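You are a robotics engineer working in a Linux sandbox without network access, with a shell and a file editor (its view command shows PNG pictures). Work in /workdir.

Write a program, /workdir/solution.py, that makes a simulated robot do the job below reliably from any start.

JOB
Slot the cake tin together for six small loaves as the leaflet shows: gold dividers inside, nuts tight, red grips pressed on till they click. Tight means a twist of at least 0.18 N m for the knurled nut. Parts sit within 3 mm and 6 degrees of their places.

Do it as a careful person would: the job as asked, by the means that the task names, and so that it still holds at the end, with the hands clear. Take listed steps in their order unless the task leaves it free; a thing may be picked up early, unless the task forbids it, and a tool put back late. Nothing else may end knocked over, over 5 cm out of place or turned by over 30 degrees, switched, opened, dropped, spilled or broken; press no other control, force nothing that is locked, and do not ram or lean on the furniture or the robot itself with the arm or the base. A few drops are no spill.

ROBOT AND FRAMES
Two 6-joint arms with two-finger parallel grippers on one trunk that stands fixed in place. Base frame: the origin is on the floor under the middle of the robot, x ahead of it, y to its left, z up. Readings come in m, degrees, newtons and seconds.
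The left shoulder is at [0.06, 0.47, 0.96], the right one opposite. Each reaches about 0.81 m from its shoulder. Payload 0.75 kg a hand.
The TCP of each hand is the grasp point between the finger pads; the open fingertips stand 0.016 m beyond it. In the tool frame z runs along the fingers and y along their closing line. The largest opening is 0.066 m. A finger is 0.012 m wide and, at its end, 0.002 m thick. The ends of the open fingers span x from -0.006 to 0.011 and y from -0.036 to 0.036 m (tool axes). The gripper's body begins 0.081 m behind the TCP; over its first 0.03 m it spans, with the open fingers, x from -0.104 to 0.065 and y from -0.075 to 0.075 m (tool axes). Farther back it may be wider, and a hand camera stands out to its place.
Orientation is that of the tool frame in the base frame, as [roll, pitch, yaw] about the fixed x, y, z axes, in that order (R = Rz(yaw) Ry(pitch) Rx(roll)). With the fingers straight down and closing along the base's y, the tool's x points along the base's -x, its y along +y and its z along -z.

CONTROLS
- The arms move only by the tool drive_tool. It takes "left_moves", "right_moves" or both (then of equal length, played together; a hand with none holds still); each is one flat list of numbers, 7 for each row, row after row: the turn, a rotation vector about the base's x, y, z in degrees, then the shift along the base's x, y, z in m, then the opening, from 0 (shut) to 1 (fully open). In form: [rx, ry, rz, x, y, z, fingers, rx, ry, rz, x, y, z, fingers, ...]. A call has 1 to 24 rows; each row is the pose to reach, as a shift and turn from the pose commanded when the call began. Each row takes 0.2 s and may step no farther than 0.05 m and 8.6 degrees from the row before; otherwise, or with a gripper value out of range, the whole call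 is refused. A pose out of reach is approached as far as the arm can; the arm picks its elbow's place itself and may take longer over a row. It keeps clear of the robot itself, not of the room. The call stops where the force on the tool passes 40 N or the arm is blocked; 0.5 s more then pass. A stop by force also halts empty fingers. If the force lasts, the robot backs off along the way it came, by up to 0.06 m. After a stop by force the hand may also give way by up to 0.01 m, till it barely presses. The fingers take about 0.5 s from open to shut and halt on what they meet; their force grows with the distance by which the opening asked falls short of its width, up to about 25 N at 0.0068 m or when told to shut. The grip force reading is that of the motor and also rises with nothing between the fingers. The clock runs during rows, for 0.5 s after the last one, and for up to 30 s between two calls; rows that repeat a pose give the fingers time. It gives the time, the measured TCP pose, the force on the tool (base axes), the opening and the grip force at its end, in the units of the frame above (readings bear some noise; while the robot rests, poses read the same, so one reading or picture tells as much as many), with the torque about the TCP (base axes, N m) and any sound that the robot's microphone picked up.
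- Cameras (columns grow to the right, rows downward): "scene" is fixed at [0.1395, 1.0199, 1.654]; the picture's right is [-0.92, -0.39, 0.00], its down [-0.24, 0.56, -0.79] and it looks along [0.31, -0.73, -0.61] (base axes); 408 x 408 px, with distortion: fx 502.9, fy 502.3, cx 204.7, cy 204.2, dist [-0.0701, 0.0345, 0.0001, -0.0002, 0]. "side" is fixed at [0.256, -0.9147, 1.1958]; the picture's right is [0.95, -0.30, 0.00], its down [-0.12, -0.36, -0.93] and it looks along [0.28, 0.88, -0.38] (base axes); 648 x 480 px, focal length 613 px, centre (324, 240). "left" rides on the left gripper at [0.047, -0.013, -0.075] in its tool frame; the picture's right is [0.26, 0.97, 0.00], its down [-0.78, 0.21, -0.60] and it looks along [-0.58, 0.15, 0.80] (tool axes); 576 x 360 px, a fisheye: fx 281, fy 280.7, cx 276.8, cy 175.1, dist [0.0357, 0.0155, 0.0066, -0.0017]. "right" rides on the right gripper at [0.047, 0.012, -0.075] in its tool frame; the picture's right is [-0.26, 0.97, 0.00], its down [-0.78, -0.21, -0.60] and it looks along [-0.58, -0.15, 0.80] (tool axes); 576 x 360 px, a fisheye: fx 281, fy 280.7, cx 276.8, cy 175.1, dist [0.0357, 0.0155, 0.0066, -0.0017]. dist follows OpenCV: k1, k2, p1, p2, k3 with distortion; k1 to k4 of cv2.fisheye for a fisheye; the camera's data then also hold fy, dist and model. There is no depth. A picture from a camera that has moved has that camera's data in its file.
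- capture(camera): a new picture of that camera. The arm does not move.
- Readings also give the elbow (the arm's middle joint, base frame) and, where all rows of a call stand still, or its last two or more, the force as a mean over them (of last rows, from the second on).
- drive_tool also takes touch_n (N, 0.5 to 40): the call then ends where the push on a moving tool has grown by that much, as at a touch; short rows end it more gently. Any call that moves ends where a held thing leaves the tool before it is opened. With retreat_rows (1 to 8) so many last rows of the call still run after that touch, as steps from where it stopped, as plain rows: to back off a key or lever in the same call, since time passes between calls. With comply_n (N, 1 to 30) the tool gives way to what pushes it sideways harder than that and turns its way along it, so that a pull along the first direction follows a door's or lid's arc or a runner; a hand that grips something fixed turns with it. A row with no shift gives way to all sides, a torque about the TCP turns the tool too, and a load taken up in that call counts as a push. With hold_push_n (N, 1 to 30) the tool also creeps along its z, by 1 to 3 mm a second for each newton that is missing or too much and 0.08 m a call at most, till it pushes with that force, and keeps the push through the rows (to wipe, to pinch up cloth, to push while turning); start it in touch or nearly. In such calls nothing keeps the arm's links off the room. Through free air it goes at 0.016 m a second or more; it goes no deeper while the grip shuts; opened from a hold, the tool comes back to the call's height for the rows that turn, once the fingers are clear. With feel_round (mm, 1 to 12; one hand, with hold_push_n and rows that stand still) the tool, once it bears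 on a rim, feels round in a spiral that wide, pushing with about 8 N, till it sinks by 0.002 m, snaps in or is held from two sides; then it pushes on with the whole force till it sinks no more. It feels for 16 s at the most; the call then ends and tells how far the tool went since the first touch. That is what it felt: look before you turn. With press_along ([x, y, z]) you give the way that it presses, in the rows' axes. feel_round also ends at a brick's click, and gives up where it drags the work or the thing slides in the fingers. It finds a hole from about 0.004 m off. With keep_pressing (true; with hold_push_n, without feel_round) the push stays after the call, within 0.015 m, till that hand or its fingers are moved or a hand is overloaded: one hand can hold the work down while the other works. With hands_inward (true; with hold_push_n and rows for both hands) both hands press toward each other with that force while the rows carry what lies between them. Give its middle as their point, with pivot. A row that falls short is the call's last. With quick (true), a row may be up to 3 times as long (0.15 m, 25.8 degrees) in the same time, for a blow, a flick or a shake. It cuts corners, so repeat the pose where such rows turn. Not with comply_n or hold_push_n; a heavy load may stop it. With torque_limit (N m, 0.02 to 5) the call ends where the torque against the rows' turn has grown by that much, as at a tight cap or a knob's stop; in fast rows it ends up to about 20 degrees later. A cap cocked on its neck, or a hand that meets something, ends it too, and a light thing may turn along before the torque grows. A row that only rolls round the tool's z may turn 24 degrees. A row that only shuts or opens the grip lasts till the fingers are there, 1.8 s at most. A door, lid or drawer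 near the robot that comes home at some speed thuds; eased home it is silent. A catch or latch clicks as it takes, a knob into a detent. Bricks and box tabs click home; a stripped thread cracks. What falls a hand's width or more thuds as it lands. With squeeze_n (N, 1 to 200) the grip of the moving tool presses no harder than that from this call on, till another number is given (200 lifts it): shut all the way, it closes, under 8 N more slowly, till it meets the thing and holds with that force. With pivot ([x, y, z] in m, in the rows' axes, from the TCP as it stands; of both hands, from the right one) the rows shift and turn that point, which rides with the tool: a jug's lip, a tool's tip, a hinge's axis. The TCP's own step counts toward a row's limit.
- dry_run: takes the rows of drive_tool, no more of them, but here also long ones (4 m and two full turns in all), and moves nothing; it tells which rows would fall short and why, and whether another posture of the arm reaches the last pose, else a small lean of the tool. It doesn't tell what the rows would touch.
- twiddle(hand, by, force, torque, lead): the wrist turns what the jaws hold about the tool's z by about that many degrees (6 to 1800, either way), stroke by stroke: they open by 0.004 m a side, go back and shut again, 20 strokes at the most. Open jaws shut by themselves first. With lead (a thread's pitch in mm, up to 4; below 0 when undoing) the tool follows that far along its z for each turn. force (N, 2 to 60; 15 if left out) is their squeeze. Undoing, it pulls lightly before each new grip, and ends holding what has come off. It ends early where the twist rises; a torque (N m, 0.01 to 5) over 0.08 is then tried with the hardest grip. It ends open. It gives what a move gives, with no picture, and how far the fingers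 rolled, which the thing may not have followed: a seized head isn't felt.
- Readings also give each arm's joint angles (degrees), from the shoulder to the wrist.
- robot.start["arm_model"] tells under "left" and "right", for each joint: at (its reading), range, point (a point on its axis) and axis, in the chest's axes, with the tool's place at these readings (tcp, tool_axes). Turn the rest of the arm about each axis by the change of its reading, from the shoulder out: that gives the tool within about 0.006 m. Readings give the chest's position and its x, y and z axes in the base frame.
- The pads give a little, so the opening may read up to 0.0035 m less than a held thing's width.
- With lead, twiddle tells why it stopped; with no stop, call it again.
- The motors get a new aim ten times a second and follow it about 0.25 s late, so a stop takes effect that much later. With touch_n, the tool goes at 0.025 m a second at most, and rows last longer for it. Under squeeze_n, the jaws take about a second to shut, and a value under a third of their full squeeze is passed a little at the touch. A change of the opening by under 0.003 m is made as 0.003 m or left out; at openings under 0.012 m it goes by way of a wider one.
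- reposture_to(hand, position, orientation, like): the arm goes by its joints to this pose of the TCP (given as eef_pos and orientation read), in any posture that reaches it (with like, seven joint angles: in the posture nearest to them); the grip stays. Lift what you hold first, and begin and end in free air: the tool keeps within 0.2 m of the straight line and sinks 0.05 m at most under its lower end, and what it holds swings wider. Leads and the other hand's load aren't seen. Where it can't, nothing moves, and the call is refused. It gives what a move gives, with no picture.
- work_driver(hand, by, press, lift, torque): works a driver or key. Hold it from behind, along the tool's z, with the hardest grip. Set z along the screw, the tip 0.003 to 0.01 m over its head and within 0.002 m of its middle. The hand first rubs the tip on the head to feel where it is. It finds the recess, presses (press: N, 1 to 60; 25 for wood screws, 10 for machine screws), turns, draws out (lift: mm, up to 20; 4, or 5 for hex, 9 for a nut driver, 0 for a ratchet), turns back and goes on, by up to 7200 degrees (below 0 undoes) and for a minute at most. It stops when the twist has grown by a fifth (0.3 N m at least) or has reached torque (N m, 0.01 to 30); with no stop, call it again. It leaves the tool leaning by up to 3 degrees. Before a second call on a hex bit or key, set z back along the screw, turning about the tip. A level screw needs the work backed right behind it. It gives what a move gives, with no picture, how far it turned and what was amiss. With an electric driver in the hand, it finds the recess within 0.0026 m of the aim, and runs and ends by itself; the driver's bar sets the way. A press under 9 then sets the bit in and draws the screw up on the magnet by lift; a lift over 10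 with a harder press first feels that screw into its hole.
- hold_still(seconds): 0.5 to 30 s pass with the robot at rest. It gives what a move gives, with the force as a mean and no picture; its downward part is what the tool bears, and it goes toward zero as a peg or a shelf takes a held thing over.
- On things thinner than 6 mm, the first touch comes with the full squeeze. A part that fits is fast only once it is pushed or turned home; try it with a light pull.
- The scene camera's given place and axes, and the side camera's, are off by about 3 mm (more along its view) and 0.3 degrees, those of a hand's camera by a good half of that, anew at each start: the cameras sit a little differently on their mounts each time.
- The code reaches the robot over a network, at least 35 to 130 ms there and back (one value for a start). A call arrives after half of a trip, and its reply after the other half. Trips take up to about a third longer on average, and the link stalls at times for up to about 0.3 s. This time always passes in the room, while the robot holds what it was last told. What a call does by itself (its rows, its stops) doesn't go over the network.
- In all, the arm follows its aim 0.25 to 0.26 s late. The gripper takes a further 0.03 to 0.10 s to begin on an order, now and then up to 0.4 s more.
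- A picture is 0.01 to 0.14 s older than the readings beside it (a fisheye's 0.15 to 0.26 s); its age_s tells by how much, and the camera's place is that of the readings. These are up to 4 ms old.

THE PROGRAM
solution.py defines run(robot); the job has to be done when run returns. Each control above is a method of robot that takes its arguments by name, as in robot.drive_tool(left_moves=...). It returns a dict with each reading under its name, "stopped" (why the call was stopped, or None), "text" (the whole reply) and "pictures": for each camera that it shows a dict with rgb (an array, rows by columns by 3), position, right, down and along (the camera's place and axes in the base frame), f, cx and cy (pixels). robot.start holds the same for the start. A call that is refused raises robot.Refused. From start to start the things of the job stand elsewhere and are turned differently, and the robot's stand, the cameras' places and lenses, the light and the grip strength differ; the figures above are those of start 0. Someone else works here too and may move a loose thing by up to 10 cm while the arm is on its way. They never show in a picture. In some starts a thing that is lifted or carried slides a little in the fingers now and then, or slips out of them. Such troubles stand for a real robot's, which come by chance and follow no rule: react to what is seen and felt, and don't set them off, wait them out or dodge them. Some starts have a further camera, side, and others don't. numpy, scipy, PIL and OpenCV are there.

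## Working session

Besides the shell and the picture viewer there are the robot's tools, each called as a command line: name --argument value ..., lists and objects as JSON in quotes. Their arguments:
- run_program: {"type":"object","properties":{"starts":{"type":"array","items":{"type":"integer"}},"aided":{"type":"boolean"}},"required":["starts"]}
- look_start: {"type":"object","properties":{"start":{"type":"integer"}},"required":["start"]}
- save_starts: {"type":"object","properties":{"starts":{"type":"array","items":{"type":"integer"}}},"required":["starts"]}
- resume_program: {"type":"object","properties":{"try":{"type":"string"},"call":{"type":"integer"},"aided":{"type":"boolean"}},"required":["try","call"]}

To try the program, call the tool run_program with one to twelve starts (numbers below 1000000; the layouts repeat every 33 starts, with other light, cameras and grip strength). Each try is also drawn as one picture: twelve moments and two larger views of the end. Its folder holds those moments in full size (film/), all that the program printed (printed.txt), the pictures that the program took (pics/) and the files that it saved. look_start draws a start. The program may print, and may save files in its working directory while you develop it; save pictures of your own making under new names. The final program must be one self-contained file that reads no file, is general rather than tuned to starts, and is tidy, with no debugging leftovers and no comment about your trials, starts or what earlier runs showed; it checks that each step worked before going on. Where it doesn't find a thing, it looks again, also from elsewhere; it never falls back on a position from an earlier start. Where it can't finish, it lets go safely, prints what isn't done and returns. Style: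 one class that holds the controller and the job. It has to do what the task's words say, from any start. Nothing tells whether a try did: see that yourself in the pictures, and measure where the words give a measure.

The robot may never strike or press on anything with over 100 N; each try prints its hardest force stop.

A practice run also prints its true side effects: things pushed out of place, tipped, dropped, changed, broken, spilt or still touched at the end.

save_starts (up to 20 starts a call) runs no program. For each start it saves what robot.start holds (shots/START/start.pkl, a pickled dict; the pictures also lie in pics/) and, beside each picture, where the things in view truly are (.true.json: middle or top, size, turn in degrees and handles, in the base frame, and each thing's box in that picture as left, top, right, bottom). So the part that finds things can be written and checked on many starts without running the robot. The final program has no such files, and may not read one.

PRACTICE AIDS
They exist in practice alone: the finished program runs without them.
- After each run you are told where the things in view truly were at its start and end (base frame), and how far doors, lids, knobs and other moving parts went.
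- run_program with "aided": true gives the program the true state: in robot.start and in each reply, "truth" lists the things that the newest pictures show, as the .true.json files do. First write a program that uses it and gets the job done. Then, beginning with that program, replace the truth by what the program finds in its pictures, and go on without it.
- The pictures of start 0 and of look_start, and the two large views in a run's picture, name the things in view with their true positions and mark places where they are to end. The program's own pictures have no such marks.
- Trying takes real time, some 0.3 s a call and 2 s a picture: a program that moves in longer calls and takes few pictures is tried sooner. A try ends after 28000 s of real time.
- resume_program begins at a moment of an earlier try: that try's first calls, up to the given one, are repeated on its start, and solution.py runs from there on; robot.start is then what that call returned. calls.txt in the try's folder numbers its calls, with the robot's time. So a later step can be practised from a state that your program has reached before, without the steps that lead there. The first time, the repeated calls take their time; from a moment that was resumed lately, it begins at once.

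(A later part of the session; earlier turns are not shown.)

run_program --starts '[99,100,101,103,104,107,108,109,111,116,123,128]' --aided true

```text
start 99: the program ran to its end; ended at 1722 s after 1191 calls; force stops 0; side effects: none; picture: runs/080_start99/film.png
truly, at the start (base frame, m): tin floor plate middle [0.54, -0.076, 0.782], turned -91.0 degrees; side wall middle [0.565, 0.23, 0.783], turned -90.0 degrees; side wall middle [0.675, 0.23, 0.783], turned -90.0 degrees; middle divider middle [0.62, 0.23, 0.783], turned -90.0 degrees; end wall middle [0.532, -0.272, 0.783], turned -1.0 degrees; end wall middle [0.529, -0.392, 0.783], turned -1.0 degrees; cross divider middle [0.531, -0.332, 0.783], turned -1.0 degrees; cross divider middle [0.528, -0.452, 0.783], turned -1.0 degrees; knurled nut middle [0.488, 0.23, 0.755], turned 71.0 degrees; knurled nut middle [0.477, 0.395, 0.747], turned 113.0 degrees; knurled nut middle [0.425, 0.197, 0.755], turned -90.0 degrees; knurled nut middle [0.438, 0.09, 0.754], turned -119.0 degrees; tin grip middle [0.372, 0.348, 0.752], turned -99.0 degrees; tin grip middle [0.493, 0.175, 0.759], turned -90.0 degrees; small wall stand middle [0.545, 0.23, 0.754], turned -90.0 degrees; checked tea towel middle [0.757, 0.474, 0.762], its own corners [[0.674, 0.546, 0.745], [0.674, 0.413, 0.745], [0.83, 0.406, 0.78], [0.8, 0.546, 0.746]], 21% lying open
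truly, at the end (base frame, m): tin floor plate middle [0.447, -0.071, 0.782], turned 142.0 degrees; side wall middle [0.502, 0.0, 0.779], turned 142.0 degrees; side wall middle [0.391, -0.141, 0.779], turned 142.0 degrees; middle divider middle [0.447, -0.071, 0.779], turned 142.0 degrees; end wall middle [0.376, -0.015, 0.779], turned -128.0 degrees; end wall middle [0.518, -0.127, 0.779], turned -128.0 degrees; cross divider middle [0.423, -0.052, 0.779], turned -128.0 degrees; cross divider middle [0.471, -0.089, 0.779], turned -128.0 degrees; knurled nut middle [0.431, 0.067, 0.821], turned 119.0 degrees; knurled nut middle [0.309, -0.087, 0.821], turned -173.0 degrees; knurled nut middle [0.585, -0.054, 0.821], turned -148.0 degrees; knurled nut middle [0.464, -0.209, 0.821], turned -88.0 degrees; tin grip middle [0.503, 0.0, 0.812], turned -39.0 degrees; tin grip middle [0.391, -0.141, 0.812], turned -38.0 degrees; large wall stand middle [0.529, -0.396, 0.754], turned -90.0 degrees; small wall stand middle [0.51, 0.232, 0.754], turned -90.0 degrees
END wall 0.8 0.2 0.8 0.5 0.6 0.7 0.5 | nut 1.2 1.2 1.2 1.2 | grip 1.2 1.0 | tilt 1 | s 38 | l 34 ['542:the wall has slipped out of the fi', '614:the nut has slipped out of the fin', '1097:the nut has slipped out of the fin']

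start 100: the program ran to its end; ended at 1624 s after 1112 calls; force stops 0; side effects: none; picture: runs/080_start100/film.png
truly, at the start (base frame, m): tin floor plate middle [0.519, -0.034, 0.782], turned -93.0 degrees; side wall middle [0.569, 0.276, 0.783], turned -91.0 degrees; side wall middle [0.679, 0.273, 0.783], turned -91.0 degrees; middle divider middle [0.624, 0.275, 0.783], turned -91.0 degrees; end wall middle [0.558, -0.236, 0.783], turned -4.0 degrees; end wall middle [0.549, -0.356, 0.783], turned -4.0 degrees; cross divider middle [0.553, -0.296, 0.783], turned -4.0 degrees; cross divider middle [0.544, -0.416, 0.783], turned -4.0 degrees; knurled nut middle [0.411, 0.349, 0.755], turned 5.0 degrees; knurled nut middle [0.48, 0.387, 0.755], turned 102.0 degrees; knurled nut middle [0.398, 0.245, 0.755], turned -80.0 degrees; knurled nut middle [0.437, 0.16, 0.755], turned -148.0 degrees; tin grip middle [0.433, 0.445, 0.748], turned -1.0 degrees; tin grip middle [0.507, 0.251, 0.756], turned -25.0 degrees; large wall stand middle [0.551, -0.326, 0.754], turned -94.0 degrees; small wall stand middle [0.549, 0.276, 0.754], turned -91.0 degrees
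truly, at the end (base frame, m): tin floor plate middle [0.401, 0.009, 0.782], turned 97.0 degrees; side wall middle [0.49, 0.02, 0.779], turned 97.0 degrees; side wall middle [0.312, -0.003, 0.779], turned 97.0 degrees; middle divider middle [0.401, 0.009, 0.779], turned 97.0 degrees; end wall middle [0.389, 0.098, 0.779], turned -173.0 degrees; end wall middle [0.412, -0.081, 0.779], turned -173.0 degrees; cross divider middle [0.397, 0.038, 0.779], turned -173.0 degrees; cross divider middle [0.405, -0.022, 0.779], turned -173.0 degrees; knurled nut middle [0.317, -0.102, 0.821], turned -171.0 degrees; knurled nut middle [0.512, -0.076, 0.821], turned 0.0 degrees; knurled nut middle [0.486, 0.119, 0.821], turned -70.0 degrees; knurled nut middle [0.291, 0.094, 0.821], turned -13.0 degrees; tin grip middle [0.49, 0.02, 0.812], turned -83.0 degrees; tin grip middle [0.312, -0.003, 0.812], turned -83.0 degrees; large wall stand middle [0.548, -0.364, 0.754], turned -93.0 degrees; small wall stand middle [0.516, 0.289, 0.754], turned -91.0 degrees
END wall 0.5 0.2 0.7 0.5 0.8 1.3 1.0 | nut 0.5 1.1 1.1 1.4 | grip 1.0 1.1 | tilt 0 | s 36 | l 38

start 101: the program ran to its end; ended at 1716 s after 1158 calls; force stops 0; side effects: none; picture: runs/080_start101/film.png
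truly, at the start (base frame, m): tin floor plate middle [0.555, -0.012, 0.782], turned -93.0 degrees; side wall middle [0.565, 0.28, 0.783], turned -90.0 degrees; side wall middle [0.675, 0.28, 0.783], turned -90.0 degrees; middle divider middle [0.62, 0.28, 0.783], turned -90.0 degrees; end wall middle [0.524, -0.221, 0.783], turned 3.0 degrees; end wall middle [0.53, -0.341, 0.783], turned 3.0 degrees; cross divider middle [0.527, -0.281, 0.783], turned 3.0 degrees; cross divider middle [0.534, -0.401, 0.783], turned 3.0 degrees; knurled nut middle [0.457, 0.477, 0.747], turned 128.0 degrees; knurled nut middle [0.376, 0.494, 0.747], turned 118.0 degrees; knurled nut middle [0.532, 0.247, 0.755], turned -105.0 degrees; knurled nut middle [0.432, 0.162, 0.755], turned 76.0 degrees; tin grip middle [0.477, 0.385, 0.756], turned -32.0 degrees; tin grip middle [0.443, 0.223, 0.756], turned -113.0 degrees; small wall stand middle [0.545, 0.28, 0.754], turned -90.0 degrees; large wall stand middle [0.529, -0.311, 0.754], turned -87.0 degrees
truly, at the end (base frame, m): tin floor plate middle [0.458, -0.036, 0.782], turned 119.0 degrees; side wall middle [0.537, 0.007, 0.779], turned 119.0 degrees; side wall middle [0.379, -0.079, 0.779], turned 119.0 degrees; middle divider middle [0.458, -0.036, 0.779], turned 119.0 degrees; end wall middle [0.415, 0.043, 0.779], turned -151.0 degrees; end wall middle [0.501, -0.115, 0.779], turned -151.0 degrees; cross divider middle [0.443, -0.01, 0.779], turned -151.0 degrees; cross divider middle [0.472, -0.063, 0.779], turned -151.0 degrees; knurled nut middle [0.592, -0.075, 0.821], turned 35.0 degrees; knurled nut middle [0.325, 0.003, 0.821], turned 180.0 degrees; knurled nut middle [0.419, -0.17, 0.821], turned 140.0 degrees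; knurled nut middle [0.498, 0.098, 0.821], turned 164.0 degrees; tin grip middle [0.537, 0.007, 0.812], turned -61.0 degrees; tin grip middle [0.379, -0.079, 0.812], turned -61.0 degrees; large wall stand middle [0.531, -0.338, 0.754], turned -86.0 degrees; small wall stand middle [0.51, 0.285, 0.754], turned -90.0 degrees
END wall 0.3 0.2 0.3 0.3 0.9 0.7 0.3 | nut 1.0 0.3 1.6 1.0 | grip 0.9 0.9 | tilt 0 | s 38 | l 27 ['170:the wall has slipped out of the fi']

start 103: the program ran to its end; ended at 1877 s after 1425 calls; force stops 0; side effects: tin floor is still touched; tin side0 is still touched; tin end1 is still touched; picture: runs/080_start103/film.png
truly, at the start (base frame, m): tin floor plate middle [0.375, 0.034, 0.782], turned 91.0 degrees; side wall middle [0.465, 0.33, 0.783], turned -90.0 degrees; side wall middle [0.575, 0.33, 0.783], turned -90.0 degrees; middle divider middle [0.52, 0.33, 0.783], turned -90.0 degrees; end wall middle [0.458, -0.177, 0.783], turned -1.0 degrees; end wall middle [0.456, -0.297, 0.783], turned -1.0 degrees; cross divider middle [0.457, -0.237, 0.783], turned -1.0 degrees; cross divider middle [0.455, -0.357, 0.783], turned -1.0 degrees; knurled nut middle [0.279, 0.471, 0.752], turned 124.0 degrees; knurled nut middle [0.395, 0.489, 0.747], turned 69.0 degrees; knurled nut middle [0.325, 0.297, 0.755], turned -90.0 degrees; knurled nut middle [0.325, 0.231, 0.755], turned -90.0 degrees; tin grip middle [0.422, 0.394, 0.756], turned -117.0 degrees; tin grip middle [0.388, 0.263, 0.756], turned -105.0 degrees; small wall stand middle [0.445, 0.33, 0.754], turned -90.0 degrees; large wall stand middle [0.456, -0.267, 0.754], turned -91.0 degrees
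truly, at the end (base frame, m): tin floor plate middle [0.458, 0.085, 0.782], turned 118.0 degrees; side wall middle [0.377, 0.047, 0.779], turned -62.0 degrees; side wall middle [0.532, 0.14, 0.779], turned -62.0 degrees; middle divider middle [0.455, 0.094, 0.779], turned -62.0 degrees; end wall middle [0.496, 0.014, 0.779], turned 31.0 degrees; end wall middle [0.416, 0.169, 0.814], turned 28.0 degrees; cross divider middle [0.455, -0.266, 0.783], turned 0.0 degrees; cross divider middle [0.455, -0.386, 0.783], turned 0.0 degrees; knurled nut middle [0.274, 0.481, 0.751], turned 166.0 degrees; knurled nut middle [0.392, 0.518, 0.747], turned 75.0 degrees; knurled nut middle [0.345, 0.33, 0.755], turned -83.0 degrees; knurled nut middle [0.353, 0.264, 0.755], turned -83.0 degrees; tin grip middle [0.429, 0.438, 0.756], turned -110.0 degrees; tin grip middle [0.412, 0.304, 0.756], turned -98.0 degrees; small wall stand middle [0.46, 0.378, 0.754], turned -83.0 degrees; cake tin leaflet middle [0.737, 0.022, 0.873], turned -88.0 degrees
CRASH 1877s KeyboardInterrupt() script:2986/persist:2901/persist:2732/logged:2900/tb:2905

start 104: the program ran to its end; ended at 1548 s after 1069 calls; force stops 0; side effects: none; picture: runs/080_start104/film.png
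truly, at the start (base frame, m): tin floor plate middle [0.566, -0.005, 0.782], turned -85.0 degrees; side wall middle [0.565, 0.28, 0.783], turned -90.0 degrees; side wall middle [0.675, 0.28, 0.783], turned -90.0 degrees; middle divider middle [0.62, 0.28, 0.783], turned -90.0 degrees; end wall middle [0.555, -0.235, 0.783], turned -8.0 degrees; end wall middle [0.539, -0.354, 0.783], turned -8.0 degrees; cross divider middle [0.547, -0.295, 0.783], turned -8.0 degrees; cross divider middle [0.531, -0.414, 0.783], turned -8.0 degrees; knurled nut middle [0.369, 0.281, 0.747], turned 112.0 degrees; knurled nut middle [0.533, 0.386, 0.755], turned 76.0 degrees; knurled nut middle [0.425, 0.247, 0.755], turned -90.0 degrees; knurled nut middle [0.41, 0.202, 0.755], turned 31.0 degrees; tin grip middle [0.433, 0.289, 0.756], turned -2.0 degrees; tin grip middle [0.479, 0.235, 0.756], turned -70.0 degrees; small wall stand middle [0.545, 0.28, 0.754], turned -90.0 degrees
truly, at the end (base frame, m): tin floor plate middle [0.424, 0.006, 0.782], turned 100.0 degrees; side wall middle [0.513, 0.021, 0.779], turned 100.0 degrees; side wall middle [0.336, -0.01, 0.779], turned 100.0 degrees; middle divider middle [0.424, 0.006, 0.779], turned 100.0 degrees; end wall middle [0.409, 0.095, 0.779], turned -170.0 degrees; end wall middle [0.44, -0.083, 0.779], turned -170.0 degrees; cross divider middle [0.42, 0.035, 0.779], turned -170.0 degrees; cross divider middle [0.429, -0.024, 0.779], turned -170.0 degrees; knurled nut middle [0.343, -0.108, 0.821], turned -45.0 degrees; knurled nut middle [0.538, -0.075, 0.821], turned -41.0 degrees; knurled nut middle [0.31, 0.086, 0.821], turned 25.0 degrees; knurled nut middle [0.504, 0.119, 0.821], turned 41.0 degrees; tin grip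 middle [0.513, 0.021, 0.812], turned -80.0 degrees; tin grip middle [0.336, -0.01, 0.812], turned -81.0 degrees; large wall stand middle [0.539, -0.36, 0.754], turned -97.0 degrees; small wall stand middle [0.513, 0.294, 0.754], turned -90.0 degrees
END wall 1.8 0.2 0.7 0.7 1.0 0.5 1.6 | nut 1.0 2.0 2.0 1.0 | grip 1.8 1.1 | tilt 0 | s 34 | l 37

start 107: the program ran to its end; ended at 1753 s after 1279 calls; force stops 0; side effects: none; picture: runs/080_start107/film.png
truly, at the start (base frame, m): tin floor plate middle [0.596, -0.021, 0.782], turned -94.0 degrees; side wall middle [0.615, 0.28, 0.783], turned -90.0 degrees; side wall middle [0.725, 0.28, 0.783], turned -90.0 degrees; middle divider middle [0.67, 0.28, 0.783], turned -90.0 degrees; end wall middle [0.608, -0.22, 0.783], turned 1.0 degrees; end wall middle [0.61, -0.34, 0.783], turned 1.0 degrees; cross divider middle [0.609, -0.28, 0.783], turned 1.0 degrees; cross divider middle [0.611, -0.4, 0.783], turned 1.0 degrees; knurled nut middle [0.424, 0.398, 0.752], turned 73.0 degrees; knurled nut middle [0.612, 0.436, 0.747], turned 4.0 degrees; knurled nut middle [0.489, 0.237, 0.755], turned -73.0 degrees; knurled nut middle [0.43, 0.18, 0.754], turned 2.0 degrees; tin grip middle [0.508, 0.337, 0.756], turned 36.0 degrees; tin grip middle [0.543, 0.225, 0.759], turned -90.0 degrees; large wall stand middle [0.61, -0.31, 0.754], turned -89.0 degrees
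truly, at the end (base frame, m): tin floor plate middle [0.498, -0.021, 0.782], turned 145.0 degrees; side wall middle [0.549, 0.054, 0.779], turned 145.0 degrees; side wall middle [0.445, -0.094, 0.779], turned 145.0 degrees; middle divider middle [0.497, -0.02, 0.779], turned 145.0 degrees; end wall middle [0.423, 0.032, 0.779], turned -126.0 degrees; end wall middle [0.571, -0.072, 0.779], turned -126.0 degrees; cross divider middle [0.473, -0.003, 0.779], turned -125.0 degrees; cross divider middle [0.522, -0.038, 0.779], turned -125.0 degrees; knurled nut middle [0.522, -0.158, 0.821], turned -55.0 degrees; knurled nut middle [0.361, -0.044, 0.821], turned -165.0 degrees; knurled nut middle [0.635, 0.003, 0.821], turned -113.0 degrees; knurled nut middle [0.474, 0.117, 0.821], turned 20.0 degrees; tin grip middle [0.549, 0.054, 0.812], turned 145.0 degrees; tin grip middle [0.445, -0.094, 0.812], turned -35.0 degrees; small wall stand middle [0.562, 0.284, 0.754], turned -91.0 degrees; large wall stand middle [0.61, -0.344, 0.754], turned -87.0 degrees
END wall 1.2 1.4 1.8 1.8 0.9 0.6 1.1 | nut 1.1 0.4 1.3 1.1 | grip 1.2 1.7 | tilt 0 | s 37 | l 31 ["819:a nut doesn't get tight"]

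start 108: the program ran to its end; ended at 1582 s after 1132 calls; force stops 0; side effects: none; picture: runs/080_start108/film.png
truly, at the start (base frame, m): tin floor plate middle [0.442, -0.07, 0.782], turned 83.0 degrees; side wall middle [0.515, 0.23, 0.783], turned -90.0 degrees; side wall middle [0.625, 0.23, 0.783], turned -90.0 degrees; middle divider middle [0.57, 0.23, 0.783], turned -90.0 degrees; end wall middle [0.486, -0.276, 0.783], turned 1.0 degrees; end wall middle [0.489, -0.396, 0.783], turned 1.0 degrees; cross divider middle [0.487, -0.336, 0.783], turned 1.0 degrees; cross divider middle [0.49, -0.455, 0.783], turned 1.0 degrees; knurled nut middle [0.341, 0.329, 0.755], turned -114.0 degrees; knurled nut middle [0.457, 0.346, 0.755], turned 55.0 degrees; knurled nut middle [0.353, 0.168, 0.755], turned -33.0 degrees; knurled nut middle [0.395, 0.089, 0.753], turned 1.0 degrees; tin grip middle [0.393, 0.427, 0.748], turned -81.0 degrees; tin grip middle [0.443, 0.175, 0.759], turned -90.0 degrees; large wall stand middle [0.488, -0.366, 0.754], turned -89.0 degrees; small wall stand middle [0.495, 0.23, 0.754], turned -90.0 degrees
truly, at the end (base frame, m): tin floor plate middle [0.389, -0.034, 0.782], turned -89.0 degrees; side wall middle [0.479, -0.032, 0.779], turned 91.0 degrees; side wall middle [0.299, -0.034, 0.779], turned 91.0 degrees; middle divider middle [0.389, -0.033, 0.779], turned 91.0 degrees; end wall middle [0.387, 0.057, 0.779], turned -179.0 degrees; end wall middle [0.391, -0.123, 0.779], turned -179.0 degrees; cross divider middle [0.388, -0.003, 0.779], turned -179.0 degrees; cross divider middle [0.39, -0.064, 0.779], turned -179.0 degrees; knurled nut middle [0.49, -0.131, 0.821], turned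 -129.0 degrees; knurled nut middle [0.486, 0.066, 0.821], turned 34.0 degrees; knurled nut middle [0.289, 0.062, 0.821], turned 14.0 degrees; knurled nut middle [0.293, -0.135, 0.821], turned -46.0 degrees; tin grip middle [0.479, -0.032, 0.812], turned -89.0 degrees; tin grip middle [0.299, -0.034, 0.812], turned -90.0 degrees; large wall stand middle [0.488, -0.397, 0.754], turned -88.0 degrees; small wall stand middle [0.495, 0.238, 0.754], turned -91.0 degrees
END wall 2.4 1.0 0.4 1.1 1.1 0.3 1.1 | nut 0.9 1.7 1.6 0.7 | grip 1.8 1.3 | tilt 0 | s 11 | l 30

start 109: the program ran to its end; ended at 1661 s after 1179 calls; force stops 0; side effects: none; picture: runs/080_start109/film.png
truly, at the start (base frame, m): tin floor plate middle [0.523, 0.029, 0.782], turned -83.0 degrees; side wall middle [0.565, 0.33, 0.783], turned -90.0 degrees; side wall middle [0.675, 0.33, 0.783], turned -90.0 degrees; middle divider middle [0.62, 0.33, 0.783], turned -90.0 degrees; end wall middle [0.534, -0.176, 0.783], turned -3.0 degrees; end wall middle [0.527, -0.296, 0.783], turned -3.0 degrees; cross divider middle [0.53, -0.236, 0.783], turned -3.0 degrees; cross divider middle [0.524, -0.356, 0.783], turned -3.0 degrees; knurled nut middle [0.498, 0.401, 0.755], turned 109.0 degrees; knurled nut middle [0.486, 0.353, 0.755], turned 13.0 degrees; knurled nut middle [0.441, 0.287, 0.755], turned 79.0 degrees; knurled nut middle [0.375, 0.206, 0.752], turned -127.0 degrees; tin grip middle [0.386, 0.494, 0.748], turned 33.0 degrees; tin grip middle [0.388, 0.293, 0.756], turned -43.0 degrees; small wall stand middle [0.545, 0.33, 0.754], turned -90.0 degrees; large wall stand middle [0.529, -0.266, 0.754], turned -93.0 degrees
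truly, at the end (base frame, m): tin floor plate middle [0.45, 0.054, 0.782], turned 170.0 degrees; side wall middle [0.465, 0.142, 0.779], turned 170.0 degrees; side wall middle [0.435, -0.035, 0.779], turned 170.0 degrees; middle divider middle [0.45, 0.054, 0.779], turned 170.0 degrees; end wall middle [0.362, 0.069, 0.779], turned -100.0 degrees; end wall middle [0.539, 0.038, 0.779], turned -100.0 degrees; cross divider middle [0.421, 0.059, 0.779], turned -100.0 degrees; cross divider middle [0.479, 0.049, 0.779], turned -100.0 degrees; knurled nut middle [0.336, -0.027, 0.821], turned 139.0 degrees; knurled nut middle [0.37, 0.167, 0.821], turned 56.0 degrees; knurled nut middle [0.564, 0.134, 0.821], turned 167.0 degrees; knurled nut middle [0.53, -0.06, 0.821], turned 135.0 degrees; tin grip middle [0.435, -0.035, 0.812], turned -10.0 degrees; tin grip middle [0.465, 0.143, 0.812], turned -10.0 degrees; small wall stand middle [0.519, 0.332, 0.754], turned -90.0 degrees; large wall stand middle [0.527, -0.305, 0.754], turned -92.0 degrees
END wall 0.4 0.2 0.8 0.8 0.6 0.6 0.9 | nut 1.0 1.6 0.4 1.0 | grip 0.9 1.0 | tilt 1 | s 29 | l 40 ['966:the nut has slipped out of the fin', "1328:the tin hasn't stayed still"]

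start 111: the program ran to its end; ended at 571 s after 406 calls; force stops 8, the hardest at 54 N; side effects: tin spine is still touched; picture: runs/080_start111/film.png
truly, at the start (base frame, m): tin floor plate middle [0.523, -0.067, 0.782], turned 177.0 degrees; side wall middle [0.515, 0.23, 0.783], turned -90.0 degrees; side wall middle [0.625, 0.23, 0.783], turned -90.0 degrees; middle divider middle [0.57, 0.23, 0.783], turned -90.0 degrees; end wall middle [0.496, -0.276, 0.783], turned -3.0 degrees; end wall middle [0.489, -0.396, 0.783], turned -3.0 degrees; cross divider middle [0.492, -0.336, 0.783], turned -3.0 degrees; cross divider middle [0.486, -0.456, 0.783], turned -3.0 degrees; knurled nut middle [0.329, 0.308, 0.753], turned -64.0 degrees; knurled nut middle [0.396, 0.382, 0.747], turned 129.0 degrees; knurled nut middle [0.351, 0.191, 0.755], turned 167.0 degrees; knurled nut middle [0.411, 0.154, 0.755], turned -5.0 degrees; tin grip middle [0.535, 0.387, 0.751], turned 177.0 degrees; tin grip middle [0.464, 0.159, 0.756], turned 16.0 degrees; small wall stand middle [0.495, 0.23, 0.754], turned -90.0 degrees; large wall stand middle [0.491, -0.366, 0.754], turned -93.0 degrees
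truly, at the end (base frame, m): tin floor plate middle [0.394, -0.081, 0.782], turned 133.0 degrees; side wall middle [0.329, -0.143, 0.779], turned -47.0 degrees; side wall middle [0.458, -0.018, 0.779], turned -47.0 degrees; middle divider middle [0.345, -0.001, 0.779], turned -47.0 degrees; end wall middle [0.493, -0.314, 0.783], turned -2.0 degrees; end wall middle [0.486, -0.433, 0.783], turned -2.0 degrees; cross divider middle [0.49, -0.376, 0.783], turned -2.0 degrees; cross divider middle [0.485, -0.494, 0.783], turned -2.0 degrees; knurled nut middle [0.329, 0.308, 0.753], turned -64.0 degrees; knurled nut middle [0.396, 0.382, 0.747], turned 129.0 degrees; knurled nut middle [0.351, 0.191, 0.755], turned 167.0 degrees; knurled nut middle [0.411, 0.154, 0.755], turned -5.0 degrees; tin grip middle [0.535, 0.387, 0.751], turned 177.0 degrees; tin grip middle [0.464, 0.159, 0.756], turned 16.0 degrees; small wall stand middle [0.495, 0.23, 0.754], turned -90.0 degrees; large wall stand middle [0.489, -0.405, 0.754], turned -92.0 degrees
CRASH 571s KeyboardInterrupt() script:2986/persist:2901/persist:2732/logged:2900/tb:2905

start 116: the program ran to its end; ended at 1743 s after 1107 calls; force stops 0; side effects: none; picture: runs/080_start116/film.png
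truly, at the start (base frame, m): tin floor plate middle [0.478, -0.021, 0.782], turned -88.0 degrees; side wall middle [0.515, 0.28, 0.783], turned -90.0 degrees; side wall middle [0.625, 0.28, 0.783], turned -90.0 degrees; middle divider middle [0.57, 0.28, 0.783], turned -90.0 degrees; end wall middle [0.491, -0.233, 0.783], turned 0.0 degrees; end wall middle [0.491, -0.353, 0.783], turned 0.0 degrees; cross divider middle [0.491, -0.293, 0.783], turned 0.0 degrees; cross divider middle [0.491, -0.413, 0.783], turned 0.0 degrees; knurled nut middle [0.363, 0.439, 0.747], turned -146.0 degrees; knurled nut middle [0.392, 0.296, 0.755], turned 89.0 degrees; knurled nut middle [0.378, 0.234, 0.755], turned 11.0 degrees; knurled nut middle [0.359, 0.136, 0.752], turned 37.0 degrees; tin grip middle [0.32, 0.283, 0.753], turned -42.0 degrees; tin grip middle [0.477, 0.25, 0.756], turned 81.0 degrees; large wall stand middle [0.491, -0.323, 0.754], turned -90.0 degrees; small wall stand middle [0.495, 0.28, 0.754], turned -90.0 degrees
truly, at the end (base frame, m): tin floor plate middle [0.396, 0.013, 0.782], turned 83.0 degrees; side wall middle [0.486, 0.002, 0.779], turned 83.0 degrees; side wall middle [0.307, 0.024, 0.779], turned 83.0 degrees; middle divider middle [0.397, 0.013, 0.779], turned 83.0 degrees; end wall middle [0.407, 0.103, 0.779], turned 173.0 degrees; end wall middle [0.386, -0.077, 0.779], turned 173.0 degrees; cross divider middle [0.4, 0.044, 0.779], turned 173.0 degrees; cross divider middle [0.393, -0.016, 0.779], turned 173.0 degrees; knurled nut middle [0.31, 0.122, 0.821], turned -43.0 degrees; knurled nut middle [0.287, -0.073, 0.821], turned -72.0 degrees; knurled nut middle [0.483, -0.097, 0.821], turned -12.0 degrees; knurled nut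 middle [0.506, 0.099, 0.821], turned 51.0 degrees; tin grip middle [0.307, 0.024, 0.812], turned -97.0 degrees; tin grip middle [0.486, 0.002, 0.812], turned -97.0 degrees; large wall stand middle [0.491, -0.346, 0.754], turned -89.0 degrees; small wall stand middle [0.496, 0.283, 0.754], turned -90.0 degrees
END wall 0.6 1.0 0.8 0.8 1.3 1.0 0.9 | nut 0.4 0.8 1.2 1.2 | grip 1.0 1.3 | tilt 0 | s 5 | l 23 ["1285:the tin hasn't stayed still"]

start 123: the program ran to its end; ended at 1591 s after 1095 calls; force stops 0; side effects: none; picture: runs/080_start123/film.png
truly, at the start (base frame, m): tin floor plate middle [0.531, 0.099, 0.782], turned -86.0 degrees; side wall middle [0.565, 0.38, 0.783], turned -90.0 degrees; side wall middle [0.675, 0.38, 0.783], turned -90.0 degrees; middle divider middle [0.62, 0.38, 0.783], turned -90.0 degrees; end wall middle [0.529, -0.132, 0.783], turned 7.0 degrees; end wall middle [0.542, -0.252, 0.783], turned 7.0 degrees; cross divider middle [0.535, -0.192, 0.783], turned 7.0 degrees; cross divider middle [0.549, -0.311, 0.783], turned 7.0 degrees; knurled nut middle [0.504, 0.422, 0.755], turned 68.0 degrees; knurled nut middle [0.391, 0.41, 0.755], turned 119.0 degrees; knurled nut middle [0.425, 0.347, 0.755], turned -90.0 degrees; knurled nut middle [0.375, 0.278, 0.752], turned 52.0 degrees; tin grip middle [0.508, 0.489, 0.756], turned 51.0 degrees; tin grip middle [0.506, 0.322, 0.756], turned -109.0 degrees; small wall stand middle [0.545, 0.38, 0.754], turned -90.0 degrees
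truly, at the end (base frame, m): tin floor plate middle [0.448, 0.129, 0.782], turned 91.0 degrees; side wall middle [0.537, 0.131, 0.779], turned 91.0 degrees; side wall middle [0.357, 0.126, 0.779], turned 91.0 degrees; middle divider middle [0.447, 0.128, 0.779], turned 91.0 degrees; end wall middle [0.444, 0.219, 0.779], turned -178.0 degrees; end wall middle [0.449, 0.039, 0.779], turned -179.0 degrees; cross divider middle [0.446, 0.159, 0.779], turned -178.0 degrees; cross divider middle [0.448, 0.098, 0.779], turned -179.0 degrees; knurled nut middle [0.549, 0.033, 0.821], turned 25.0 degrees; knurled nut middle [0.347, 0.225, 0.821], turned 165.0 degrees; knurled nut middle [0.543, 0.23, 0.821], turned -42.0 degrees; knurled nut middle [0.352, 0.028, 0.821], turned -124.0 degrees; tin grip middle [0.537, 0.131, 0.812], turned -90.0 degrees; tin grip middle [0.357, 0.126, 0.812], turned -90.0 degrees; small wall stand middle [0.516, 0.397, 0.754], turned -90.0 degrees; large wall stand middle [0.54, -0.236, 0.754], turned -82.0 degrees
END wall 1.3 1.4 1.0 1.7 1.2 1.3 1.3 | nut 0.7 1.5 0.7 0.7 | grip 1.5 1.3 | tilt 0 | s 36 | l 14

start 128: the program ran to its end; ended at 1661 s after 1131 calls; force stops 0; side effects: none; picture: runs/080_start128/film.png
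truly, at the start (base frame, m): tin floor plate middle [0.554, 0.008, 0.782], turned -89.0 degrees; side wall middle [0.565, 0.28, 0.783], turned -90.0 degrees; side wall middle [0.675, 0.28, 0.783], turned -90.0 degrees; middle divider middle [0.62, 0.28, 0.783], turned -90.0 degrees; end wall middle [0.521, -0.218, 0.783], turned -1.0 degrees; end wall middle [0.519, -0.338, 0.783], turned -1.0 degrees; cross divider middle [0.52, -0.278, 0.783], turned -1.0 degrees; cross divider middle [0.518, -0.398, 0.783], turned -1.0 degrees; knurled nut middle [0.464, 0.375, 0.755], turned 0.0 degrees; knurled nut middle [0.467, 0.483, 0.747], turned -72.0 degrees; knurled nut middle [0.495, 0.244, 0.755], turned -82.0 degrees; knurled nut middle [0.374, 0.163, 0.752], turned -48.0 degrees; tin grip middle [0.593, 0.357, 0.756], turned -97.0 degrees; tin grip middle [0.478, 0.208, 0.756], turned 1.0 degrees; small wall stand middle [0.545, 0.28, 0.754], turned -90.0 degrees; large wall stand middle [0.519, -0.308, 0.754], turned -91.0 degrees
truly, at the end (base frame, m): tin floor plate middle [0.456, -0.009, 0.782], turned 58.0 degrees; side wall middle [0.532, -0.056, 0.779], turned 58.0 degrees; side wall middle [0.379, 0.038, 0.779], turned 58.0 degrees; middle divider middle [0.455, -0.009, 0.779], turned 59.0 degrees; end wall middle [0.502, 0.068, 0.779], turned 148.0 degrees; end wall middle [0.408, -0.086, 0.779], turned 148.0 degrees; cross divider middle [0.471, 0.016, 0.779], turned 149.0 degrees; cross divider middle [0.44, -0.035, 0.779], turned 149.0 degrees; knurled nut middle [0.32, -0.042, 0.821], turned 156.0 degrees; knurled nut middle [0.423, 0.126, 0.821], turned -48.0 degrees; knurled nut middle [0.591, 0.023, 0.821], turned -62.0 degrees; knurled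 nut middle [0.488, -0.145, 0.821], turned 163.0 degrees; tin grip middle [0.532, -0.056, 0.812], turned -121.0 degrees; tin grip middle [0.379, 0.038, 0.812], turned -122.0 degrees; large wall stand middle [0.518, -0.348, 0.754], turned -90.0 degrees; small wall stand middle [0.509, 0.295, 0.754], turned -91.0 degrees
END wall 0.4 1.0 0.7 1.2 0.9 0.6 1.0 | nut 0.6 1.3 1.3 0.6 | grip 1.0 1.1 | tilt 0 | s 42 | l 40 ['976:a move was stopped: stopped in row', '1186:the nut has slipped out of the fin']
```

```bash
cd /workdir && cut -c1-230 runs/080_start111/log.txt | head -70
```

```text
   3s #7 calibrate right [ 0.4 -0.1  0.3 -2.9 -0.1  1.3] [-0.1 -0.   0.  -1.3  1.6 -0.8]
== checkpoint 1 call 13 t=40
  65s #21   search 4 views  ['g[2.8 0.4 0.9] ', 'n[-0.4  0.4 -1.2] ', 'n[ 0.1 -0.2  0.4] ', 'n[-0.3  0.7  0.4] ', 'n[-0.2  0.7  0.5] ', 'g[-0.1  0.9 -0.1] ']
  87s #37 slid large stand [ -2.1 -35.6  -0. ] got [ -3.  -37.9] 0.9 [-2.9 -0.5  0. ] y89.6 t0 gap 1.9
 112s #55 turned [385.  -81.4] -50 off [7.4 5.2] 3.1 [ 0.4 -0.2  0. ] y0.1 t0 ['-', '-', '-', '-']
== checkpoint 2 call 56 t=117
 159s #93 lowered left 0.0 in 19 calls seat err 2.3 [-2.1 -0.5 -0.5 -0.2  0.2  0.2] t0 [-0.2]
 205s #129 lowered left -0.8 in 21 calls seat err 0.8 [-0.1 -0.6 -1.2 -0.1 -0.2  0.1] t0 [-0.1  0.1]
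== checkpoint 3 call 130 t=207
 254s #172 lowered left 0.5 in 22 calls seat err 3.4 [-0.1 -1.  -0.5  4.7 -0.4 -0.5] t6 [0.1 4.7 0.1]
 268s #183   lag left [-0.3  4.3  0.1 -0.2 -0.  -0.7] bias [ 0.1 -1.  -0.2  0.   0.1  0.8] place_walls/place_wall/lift_wall/rise/go
 280s #193 !! RuntimeError middle_divider:2756/place_walls:2297/place_wall:2277/lower_wall:2892/lower_wall:2242/see_held:2889/see_held:2204
Trouble: can't see the wall in the hand
 289s #199 recovered [0.5 0.6 0. ] y0.2 t0
== checkpoint 3 call 200 t=292
 304s #210 !! RuntimeError middle_divider:2756/place_walls:2297/place_wall:2277/lower_wall:2892/lower_wall:2242/see_held:2889/see_held:2204
Trouble: can't see the wall in the hand
 313s #216 recovered [0.5 0.6 0. ] y0.2 t0
== checkpoint 3 call 217 t=315
 336s #233   lag left [-0.  -1.7  5.3  0.1 -3.3 -0.1] bias [-0.1 -0.4  1.1  0.  -0.7  0. ] middle_divider/place_walls/place_wall/lower_wall/lower_wall/lower/lower
 338s #235   lag left [-0.2 -2.1  4.2  0.1 -2.7  0. ] bias [0. 0. 0. 0. 0. 0.] middle_divider/place_walls/place_wall/lower_wall/lower_wall/lower/lower
 341s #237   lag left [ 0.1 -2.7  5.2 -0.1 -3.  -0. ] bias [0. 0. 0. 0. 0. 0.] middle_divider/place_walls/place_wall/lower_wall/lower_wall/lower/lower
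   [stop] 348s row 1 (left hand): the force on the tool passed its limit at 40 
 348s #244 !! RuntimeError middle_divider:2756/place_walls:2297/place_wall:2277/lower_wall:2892/lower_wall:2242/see_held:2889/see_held:2191/go:1457/drive:1403
Trouble: a move was stopped: stopped in row 1 (left hand): the force on the tool passed its limit at 40 N (the readings are from after the stop); the commanded pose is now the measured one
 356s #250 recovered [0.2 0.3 0. ] y0.2 t0
== checkpoint 3 call 251 t=358
   [stop] 375s row 1 (left hand): the force on the tool passed its limit at 50 
 376s #264 !! RuntimeError middle_divider:2756/place_walls:2297/place_wall:2277/lower_wall:2892/lower_wall:2242/see_held:2889/see_held:2191/go:1457/drive:1403
Trouble: a move was stopped: stopped in row 1 (left hand): the force on the tool passed its limit at 50 N (the readings are from after the stop); the commanded pose is now the measured one
 382s #270 recovered [0.6 0.1 0. ] y0.2 t0
== checkpoint 3 call 271 t=384
 396s #281   lag left [ 0.1 -3.1  7.4  0.  -4.5  0.2] bias [-0.  -0.5  0.3 -0.1 -0.4  0.3] middle_divider/place_walls/place_wall/lower_wall/lower_wall/lower/lower
 399s #283   lag left [ 0.2 -3.3  8.2 -0.1 -5.   0.4] bias [0. 0. 0. 0. 0. 0.] middle_divider/place_walls/place_wall/lower_wall/lower_wall/lower/lower
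   [stop] 408s row 3 (left hand): the force on the tool passed its limit at 40 
 409s #290 !! RuntimeError middle_divider:2756/place_walls:2297/place_wall:2277/lower_wall:2892/lower_wall:2244/go:1457/drive:1403
Trouble: a move was stopped: stopped in row 3 (left hand): the force on the tool passed its limit at 40 N (the readings are from after the stop); the commanded pose is now the measured one
 417s #296 recovered [ 0.  -0.3  0. ] y0.2 t0
== checkpoint 3 call 297 t=419
 433s #307   lag left [ 0.  -1.7  3.4 -0.1 -2.1  0. ] bias [-0.  -0.4  0.   0.1 -0.2  0.1] middle_divider/place_walls/place_wall/lower_wall/lower_wall/lower/lower
 436s #309   lag left [ 0.  -1.5  2.8  0.2 -1.8  0. ] bias [0. 0. 0. 0. 0. 0.] middle_divider/place_walls/place_wall/lower_wall/lower_wall/lower/lower
   [stop] 444s row 4 (left hand): the force on the tool passed its limit at 54 
 444s #315 !! RuntimeError middle_divider:2756/place_walls:2297/place_wall:2277/lower_wall:2892/lower_wall:2244/go:1457/drive:1403
Trouble: a move was stopped: stopped in row 4 (left hand): the force on the tool passed its limit at 54 N (the readings are from after the stop); the commanded pose is now the measured one
 452s #321 recovered [-0.2 -0.3  0. ] y0.3 t0
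== checkpoint 3 call 322 t=454
 466s #332   lag left [ 0.  -2.   4.3 -0.  -2.3  0.1] bias [-0.  -0.3 -0.1 -0.1  0.2 -0.1] middle_divider/place_walls/place_wall/lower_wall/lower_wall/lower/lower
 470s #334   lag left [-0.1 -2.5  3.2 -0.1 -1.9  0.2] bias [0. 0. 0. 0. 0. 0.] middle_divider/place_walls/place_wall/lower_wall/lower_wall/lower/lower
 473s #336   lag left [ 0.2 -3.6  6.7  0.1 -4.   0.4] bias [0. 0. 0. 0. 0. 0.] middle_divider/place_walls/place_wall/lower_wall/lower_wall/lower/lower
   [stop] 479s row 3 (left hand): the force on the tool passed its limit at 40 
 480s #341 !! RuntimeError middle_divider:2756/place_walls:2297/place_wall:2277/lower_wall:2892/lower_wall:2244/go:1457/drive:1403
Trouble: a move was stopped: stopped in row 3 (left hand): the force on the tool passed its limit at 40 N (the readings are from after the stop); the commanded pose is now the measured one
 487s #347 recovered [-0.3 -0.4  0. ] y0.3 t0
== checkpoint 3 call 348 t=489
 501s #358   lag left [ 0.  -0.6  2.7 -0.1 -1.9 -0.1] bias [-0.  -0.3 -0.6  0.   0.2 -0. ] middle_divider/place_walls/place_wall/lower_wall/lower_wall/lower/lower
   [stop] 511s row 3 (left hand): the force on the tool passed its limit at 40 
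 512s #365 !! RuntimeError middle_divider:2756/place_walls:2297/place_wall:2277/lower_wall:2892/lower_wall:2244/go:1457/drive:1403
Trouble: a move was stopped: stopped in row 3 (left hand): the force on the tool passed its limit at 40 N (the readings are from after the stop); the commanded pose is now the measured one
 519s #371 recovered [0.3 0.3 0. ] y0.3 t0
== checkpoint 3 call 372 t=521
   [stop] 538s row 3 (left hand): the force on the tool passed its limit at 40 
 538s #384 !! RuntimeError middle_divider:2756/place_walls:2297/place_wall:2277/lower_wall:2892/lower_wall:2244/go:1457/drive:1403
Trouble: a move was stopped: stopped in row 3 (left hand): the force on the tool passed its limit at 40 N (the readings are from after the stop); the commanded pose is now the measured one
 546s #390 recovered [-0.4 -0.4  0. ] y0.4 t0
== checkpoint 3 call 391 t=547
   [stop] 570s row 3 (left hand): the force on the tool passed its limit at 54 
 571s #406 !! RuntimeError middle_divider:2756/place_walls:2297/place_wall:2277/lower_wall:2892/lower_wall:2244/go:1457/drive:1403
CRASH 571s KeyboardInterrupt() script:2986/persist:2901/persist:2732/logged:2900/tb:2905
end calls 406 t 570.8
```

```bash
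cd /workdir && cut -c1-200 runs/080_start103/log.txt | head -60
```

```text
== checkpoint 1 call 13 t=36
  45s #17   search 2 views  ['g[ 0.3 -1.7 -0.2] ', 'n[-0.1 -0.3  0.4] ', 'n[-0.4 -1.6  0.4] ', 'n[-1.9 -0.4 -0.2] ', 'n[-0.5 -1.2  0.4] ', 'g[-0.3 -1.5 -0. ] ']
  64s #33 slid large stand [ -0.4 -30.5  -0. ] got [ -1.7 -29.7] 1.0 [ 0.1 -2.4  0. ] y-89.7 t0 gap 1.7
  89s #52 turned [385.   15.8] 135 off [4.5 4.9] -1.9 [ 0.5 -2.2  0. ] y0.1 t0 ['-', '-', '-', '-']
== checkpoint 2 call 53 t=94
 136s #88 lowered left 0.3 in 20 calls seat err 0.8 [ 0.5  0.1  0.3 -0.   0.1  0.2] t0 [-0.]
 179s #120 lowered left -0.5 in 18 calls seat err 1.5 [ 0.2 -0.2  0.5  1.8 -0.4 -0.1] t0 [ 1.8 -0.3]
== checkpoint 3 call 121 t=181
 224s #155 lowered left 0.1 in 20 calls seat err 0.6 [-0.4  0.5 -1.2  3.6 -0.2 -0.1] t5 [0.3 3.7 0. ]
== checkpoint 4 call 156 t=230
 278s #200 lowered left 0.4 in 29 calls seat err 0.0 [ 0.6 -0.5 -0.2 -0.1 -0.   0. ] t0 []
   [stop] 293s row 3 (right hand): the held thing left the tool; the commanded 
 294s #212 !! RuntimeError end_walls:2760/place_walls:2297/place_wall:2276/lift_wall:2155/rise:1464/go:1457/drive:1400/send:1339
Trouble: the wall has slipped out of the fingers
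 306s #221  shows wall True [25.2 -0.2  0.2] y0.3 t0
 306s #221 recovered [ 1.6 -0.6  0. ] y0.3 t0
== checkpoint 4 call 222 t=308
 490s #360 !! RuntimeError end_walls:2760/place_walls:2297/place_wall:2277/lower_wall:2892/lower_wall:2258
Trouble: a wall doesn't go down into its place
 497s #366 recovered [ 2.  -1.1  0. ] y0.0 t0
== checkpoint 4 call 367 t=499
 651s #487 !! RuntimeError end_walls:2760/place_walls:2297/place_wall:2277/lower_wall:2892/lower_wall:2258
Trouble: a wall doesn't go down into its place
 657s #493 recovered [ 2.  -0.3  0. ] y-0.4 t0
== checkpoint 4 call 494 t=659
 796s #607 !! RuntimeError end_walls:2760/place_walls:2297/place_wall:2277/lower_wall:2892/lower_wall:2258
Trouble: a wall doesn't go down into its place
 803s #613 recovered [ 2.3 -0.8  0. ] y0.5 t0
== checkpoint 4 call 614 t=804
 963s #739 !! RuntimeError end_walls:2760/place_walls:2297/place_wall:2277/lower_wall:2892/lower_wall:2258
Trouble: a wall doesn't go down into its place
 971s #745 recovered [0.9 0.9 0. ] y0.6 t0
== checkpoint 4 call 746 t=972
1132s #870 !! RuntimeError end_walls:2760/place_walls:2297/place_wall:2277/lower_wall:2892/lower_wall:2258
Trouble: a wall doesn't go down into its place
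1140s #876 recovered [ 2.9 -1.7  0. ] y0.2 t0
== checkpoint 4 call 877 t=1142
1324s #1012   lag right [ 0.6  0.1 -0.4  0.2  0.2 -0. ] bias [-1.9  0.  -1.   0.4  0.6 -0.3] place_walls/place_wall/lower_wall/lower_wall/go
1343s #1023 !! RuntimeError end_walls:2760/place_walls:2297/place_wall:2277/lower_wall:2892/lower_wall:2258
Trouble: a wall doesn't go down into its place
1352s #1029 recovered [ 0.4 -0.   0. ] y0.4 t0
== checkpoint 4 call 1030 t=1355
1517s #1153 !! RuntimeError end_walls:2760/place_walls:2297/place_wall:2277/lower_wall:2892/lower_wall:2258
Trouble: a wall doesn't go down into its place
1525s #1159 recovered [0.5 0.  0. ] y0.1 t0
== checkpoint 4 call 1160 t=1527
1700s #1291 !! RuntimeError end_walls:2760/place_walls:2297/place_wall:2277/lower_wall:2892/lower_wall:2258
Trouble: a wall doesn't go down into its place
1709s #1297 recovered [ 0.1 -0.2  0. ] y-0.3 t0
== checkpoint 4 call 1298 t=1712
1877s #1425 !! RuntimeError end_walls:2760/place_walls:2297/place_wall:2277/lower_wall:2892/lower_wall:2258
CRASH 1877s KeyboardInterrupt() script:2986/persist:2901/persist:2732/logged:2900/tb:2905
end calls 1425 t 1876.7
```

```bash
cd /workdir && cat pc.py; sed -n 160,216p runs/080_start111/calls.txt | tr '\n' ';'; python pc.py 080_start111 3 164 200; 
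```

```text
# pc.py run cols from to [cam] [every] -> montage of pictures taken by calls from..to
import sys,glob,os,cv2,numpy as np
run,cols,a,b=sys.argv[1],*map(int,sys.argv[2:5]); cam=sys.argv[5] if len(sys.argv)>5 else ''; ev=int(sys.argv[6]) if len(sys.argv)>6 else 1
F=[f for f in sorted(glob.glob(f'/workdir/runs/{run}/pics/*.png'),key=lambda s:int(os.path.basename(s).split('_')[0])) if not os.path.basename(f).startswith('000')]
caps=[l.split()[:2] for l in open(f'/workdir/runs/{run}/calls.txt') if 'capture' in l][-len(F):]
I=[]
for f,(n,t) in [(f,c) for f,c in zip(F,caps) if a<=int(c[0])+1<=b and cam in os.path.basename(f)][::ev]:
    im=cv2.imread(f); s=min(480/im.shape[1],300/im.shape[0]); im=cv2.resize(im,None,fx=s,fy=s,interpolation=cv2.INTER_AREA); c=np.zeros((300,480,3),np.uint8); c[:im.shape[0],:im.shape[1]]=im
    cv2.putText(c,'#%d %ss %s'%(int(n)+1,t,os.path.basename(f)[:-4]),(4,16),0,0.55,(0,255,255),2); I.append(c)
print(len(I))
while len(I)%cols: I.append(I[0]*0)
cv2.imwrite('/workdir/v/a.png',np.vstack([np.hstack(I[i:i+cols]) for i in range(0,len(I),cols)]))
160 244.2 s capture;161 244.3 s capture;162 245.8 s drive_tool;163 246.6 s drive_tool;164 247.4 s drive_tool;165 248.2 s drive_tool;166 249.4 s drive_tool;167 250.7 s drive_tool;168 251.4 s drive_tool;169 252.7 s drive_tool;170 254.1 s drive_tool;171 254.4 s capture;172 254.5 s capture;173 256.8 s drive_tool;174 257.1 s capture;175 258.5 s drive_tool;176 259.3 s drive_tool;177 260.5 s drive_tool;178 261.7 s drive_tool;179 262.5 s drive_tool;180 263.7 s drive_tool;181 265.1 s drive_tool;182 266.6 s drive_tool;183 267.5 s reposture_to;184 268.3 s drive_tool;185 271.1 s drive_tool;186 271.5 s capture;187 271.6 s capture;188 274.8 s drive_tool;189 275.1 s capture;190 275.2 s capture;191 279.5 s drive_tool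;192 279.9 s capture;193 280.0 s capture;194 284.8 s drive_tool;195 285.6 s drive_tool;196 286.6 s drive_tool;197 287.4 s drive_tool;198 288.8 s drive_tool;199 289.1 s capture;200 291.5 s drive_tool;201 293.0 s drive_tool;202 294.0 s drive_tool;203 294.3 s capture;204 294.4 s capture;205 298.8 s drive_tool;206 299.1 s capture;207 299.2 s capture;208 304.0 s drive_tool;209 304.3 s capture;210 304.4 s capture;211 309.2 s drive_tool;212 310.0 s drive_tool;213 311.0 s drive_tool;214 311.8 s drive_tool;215 313.2 s drive_tool;216 313.6 s capture;10
```

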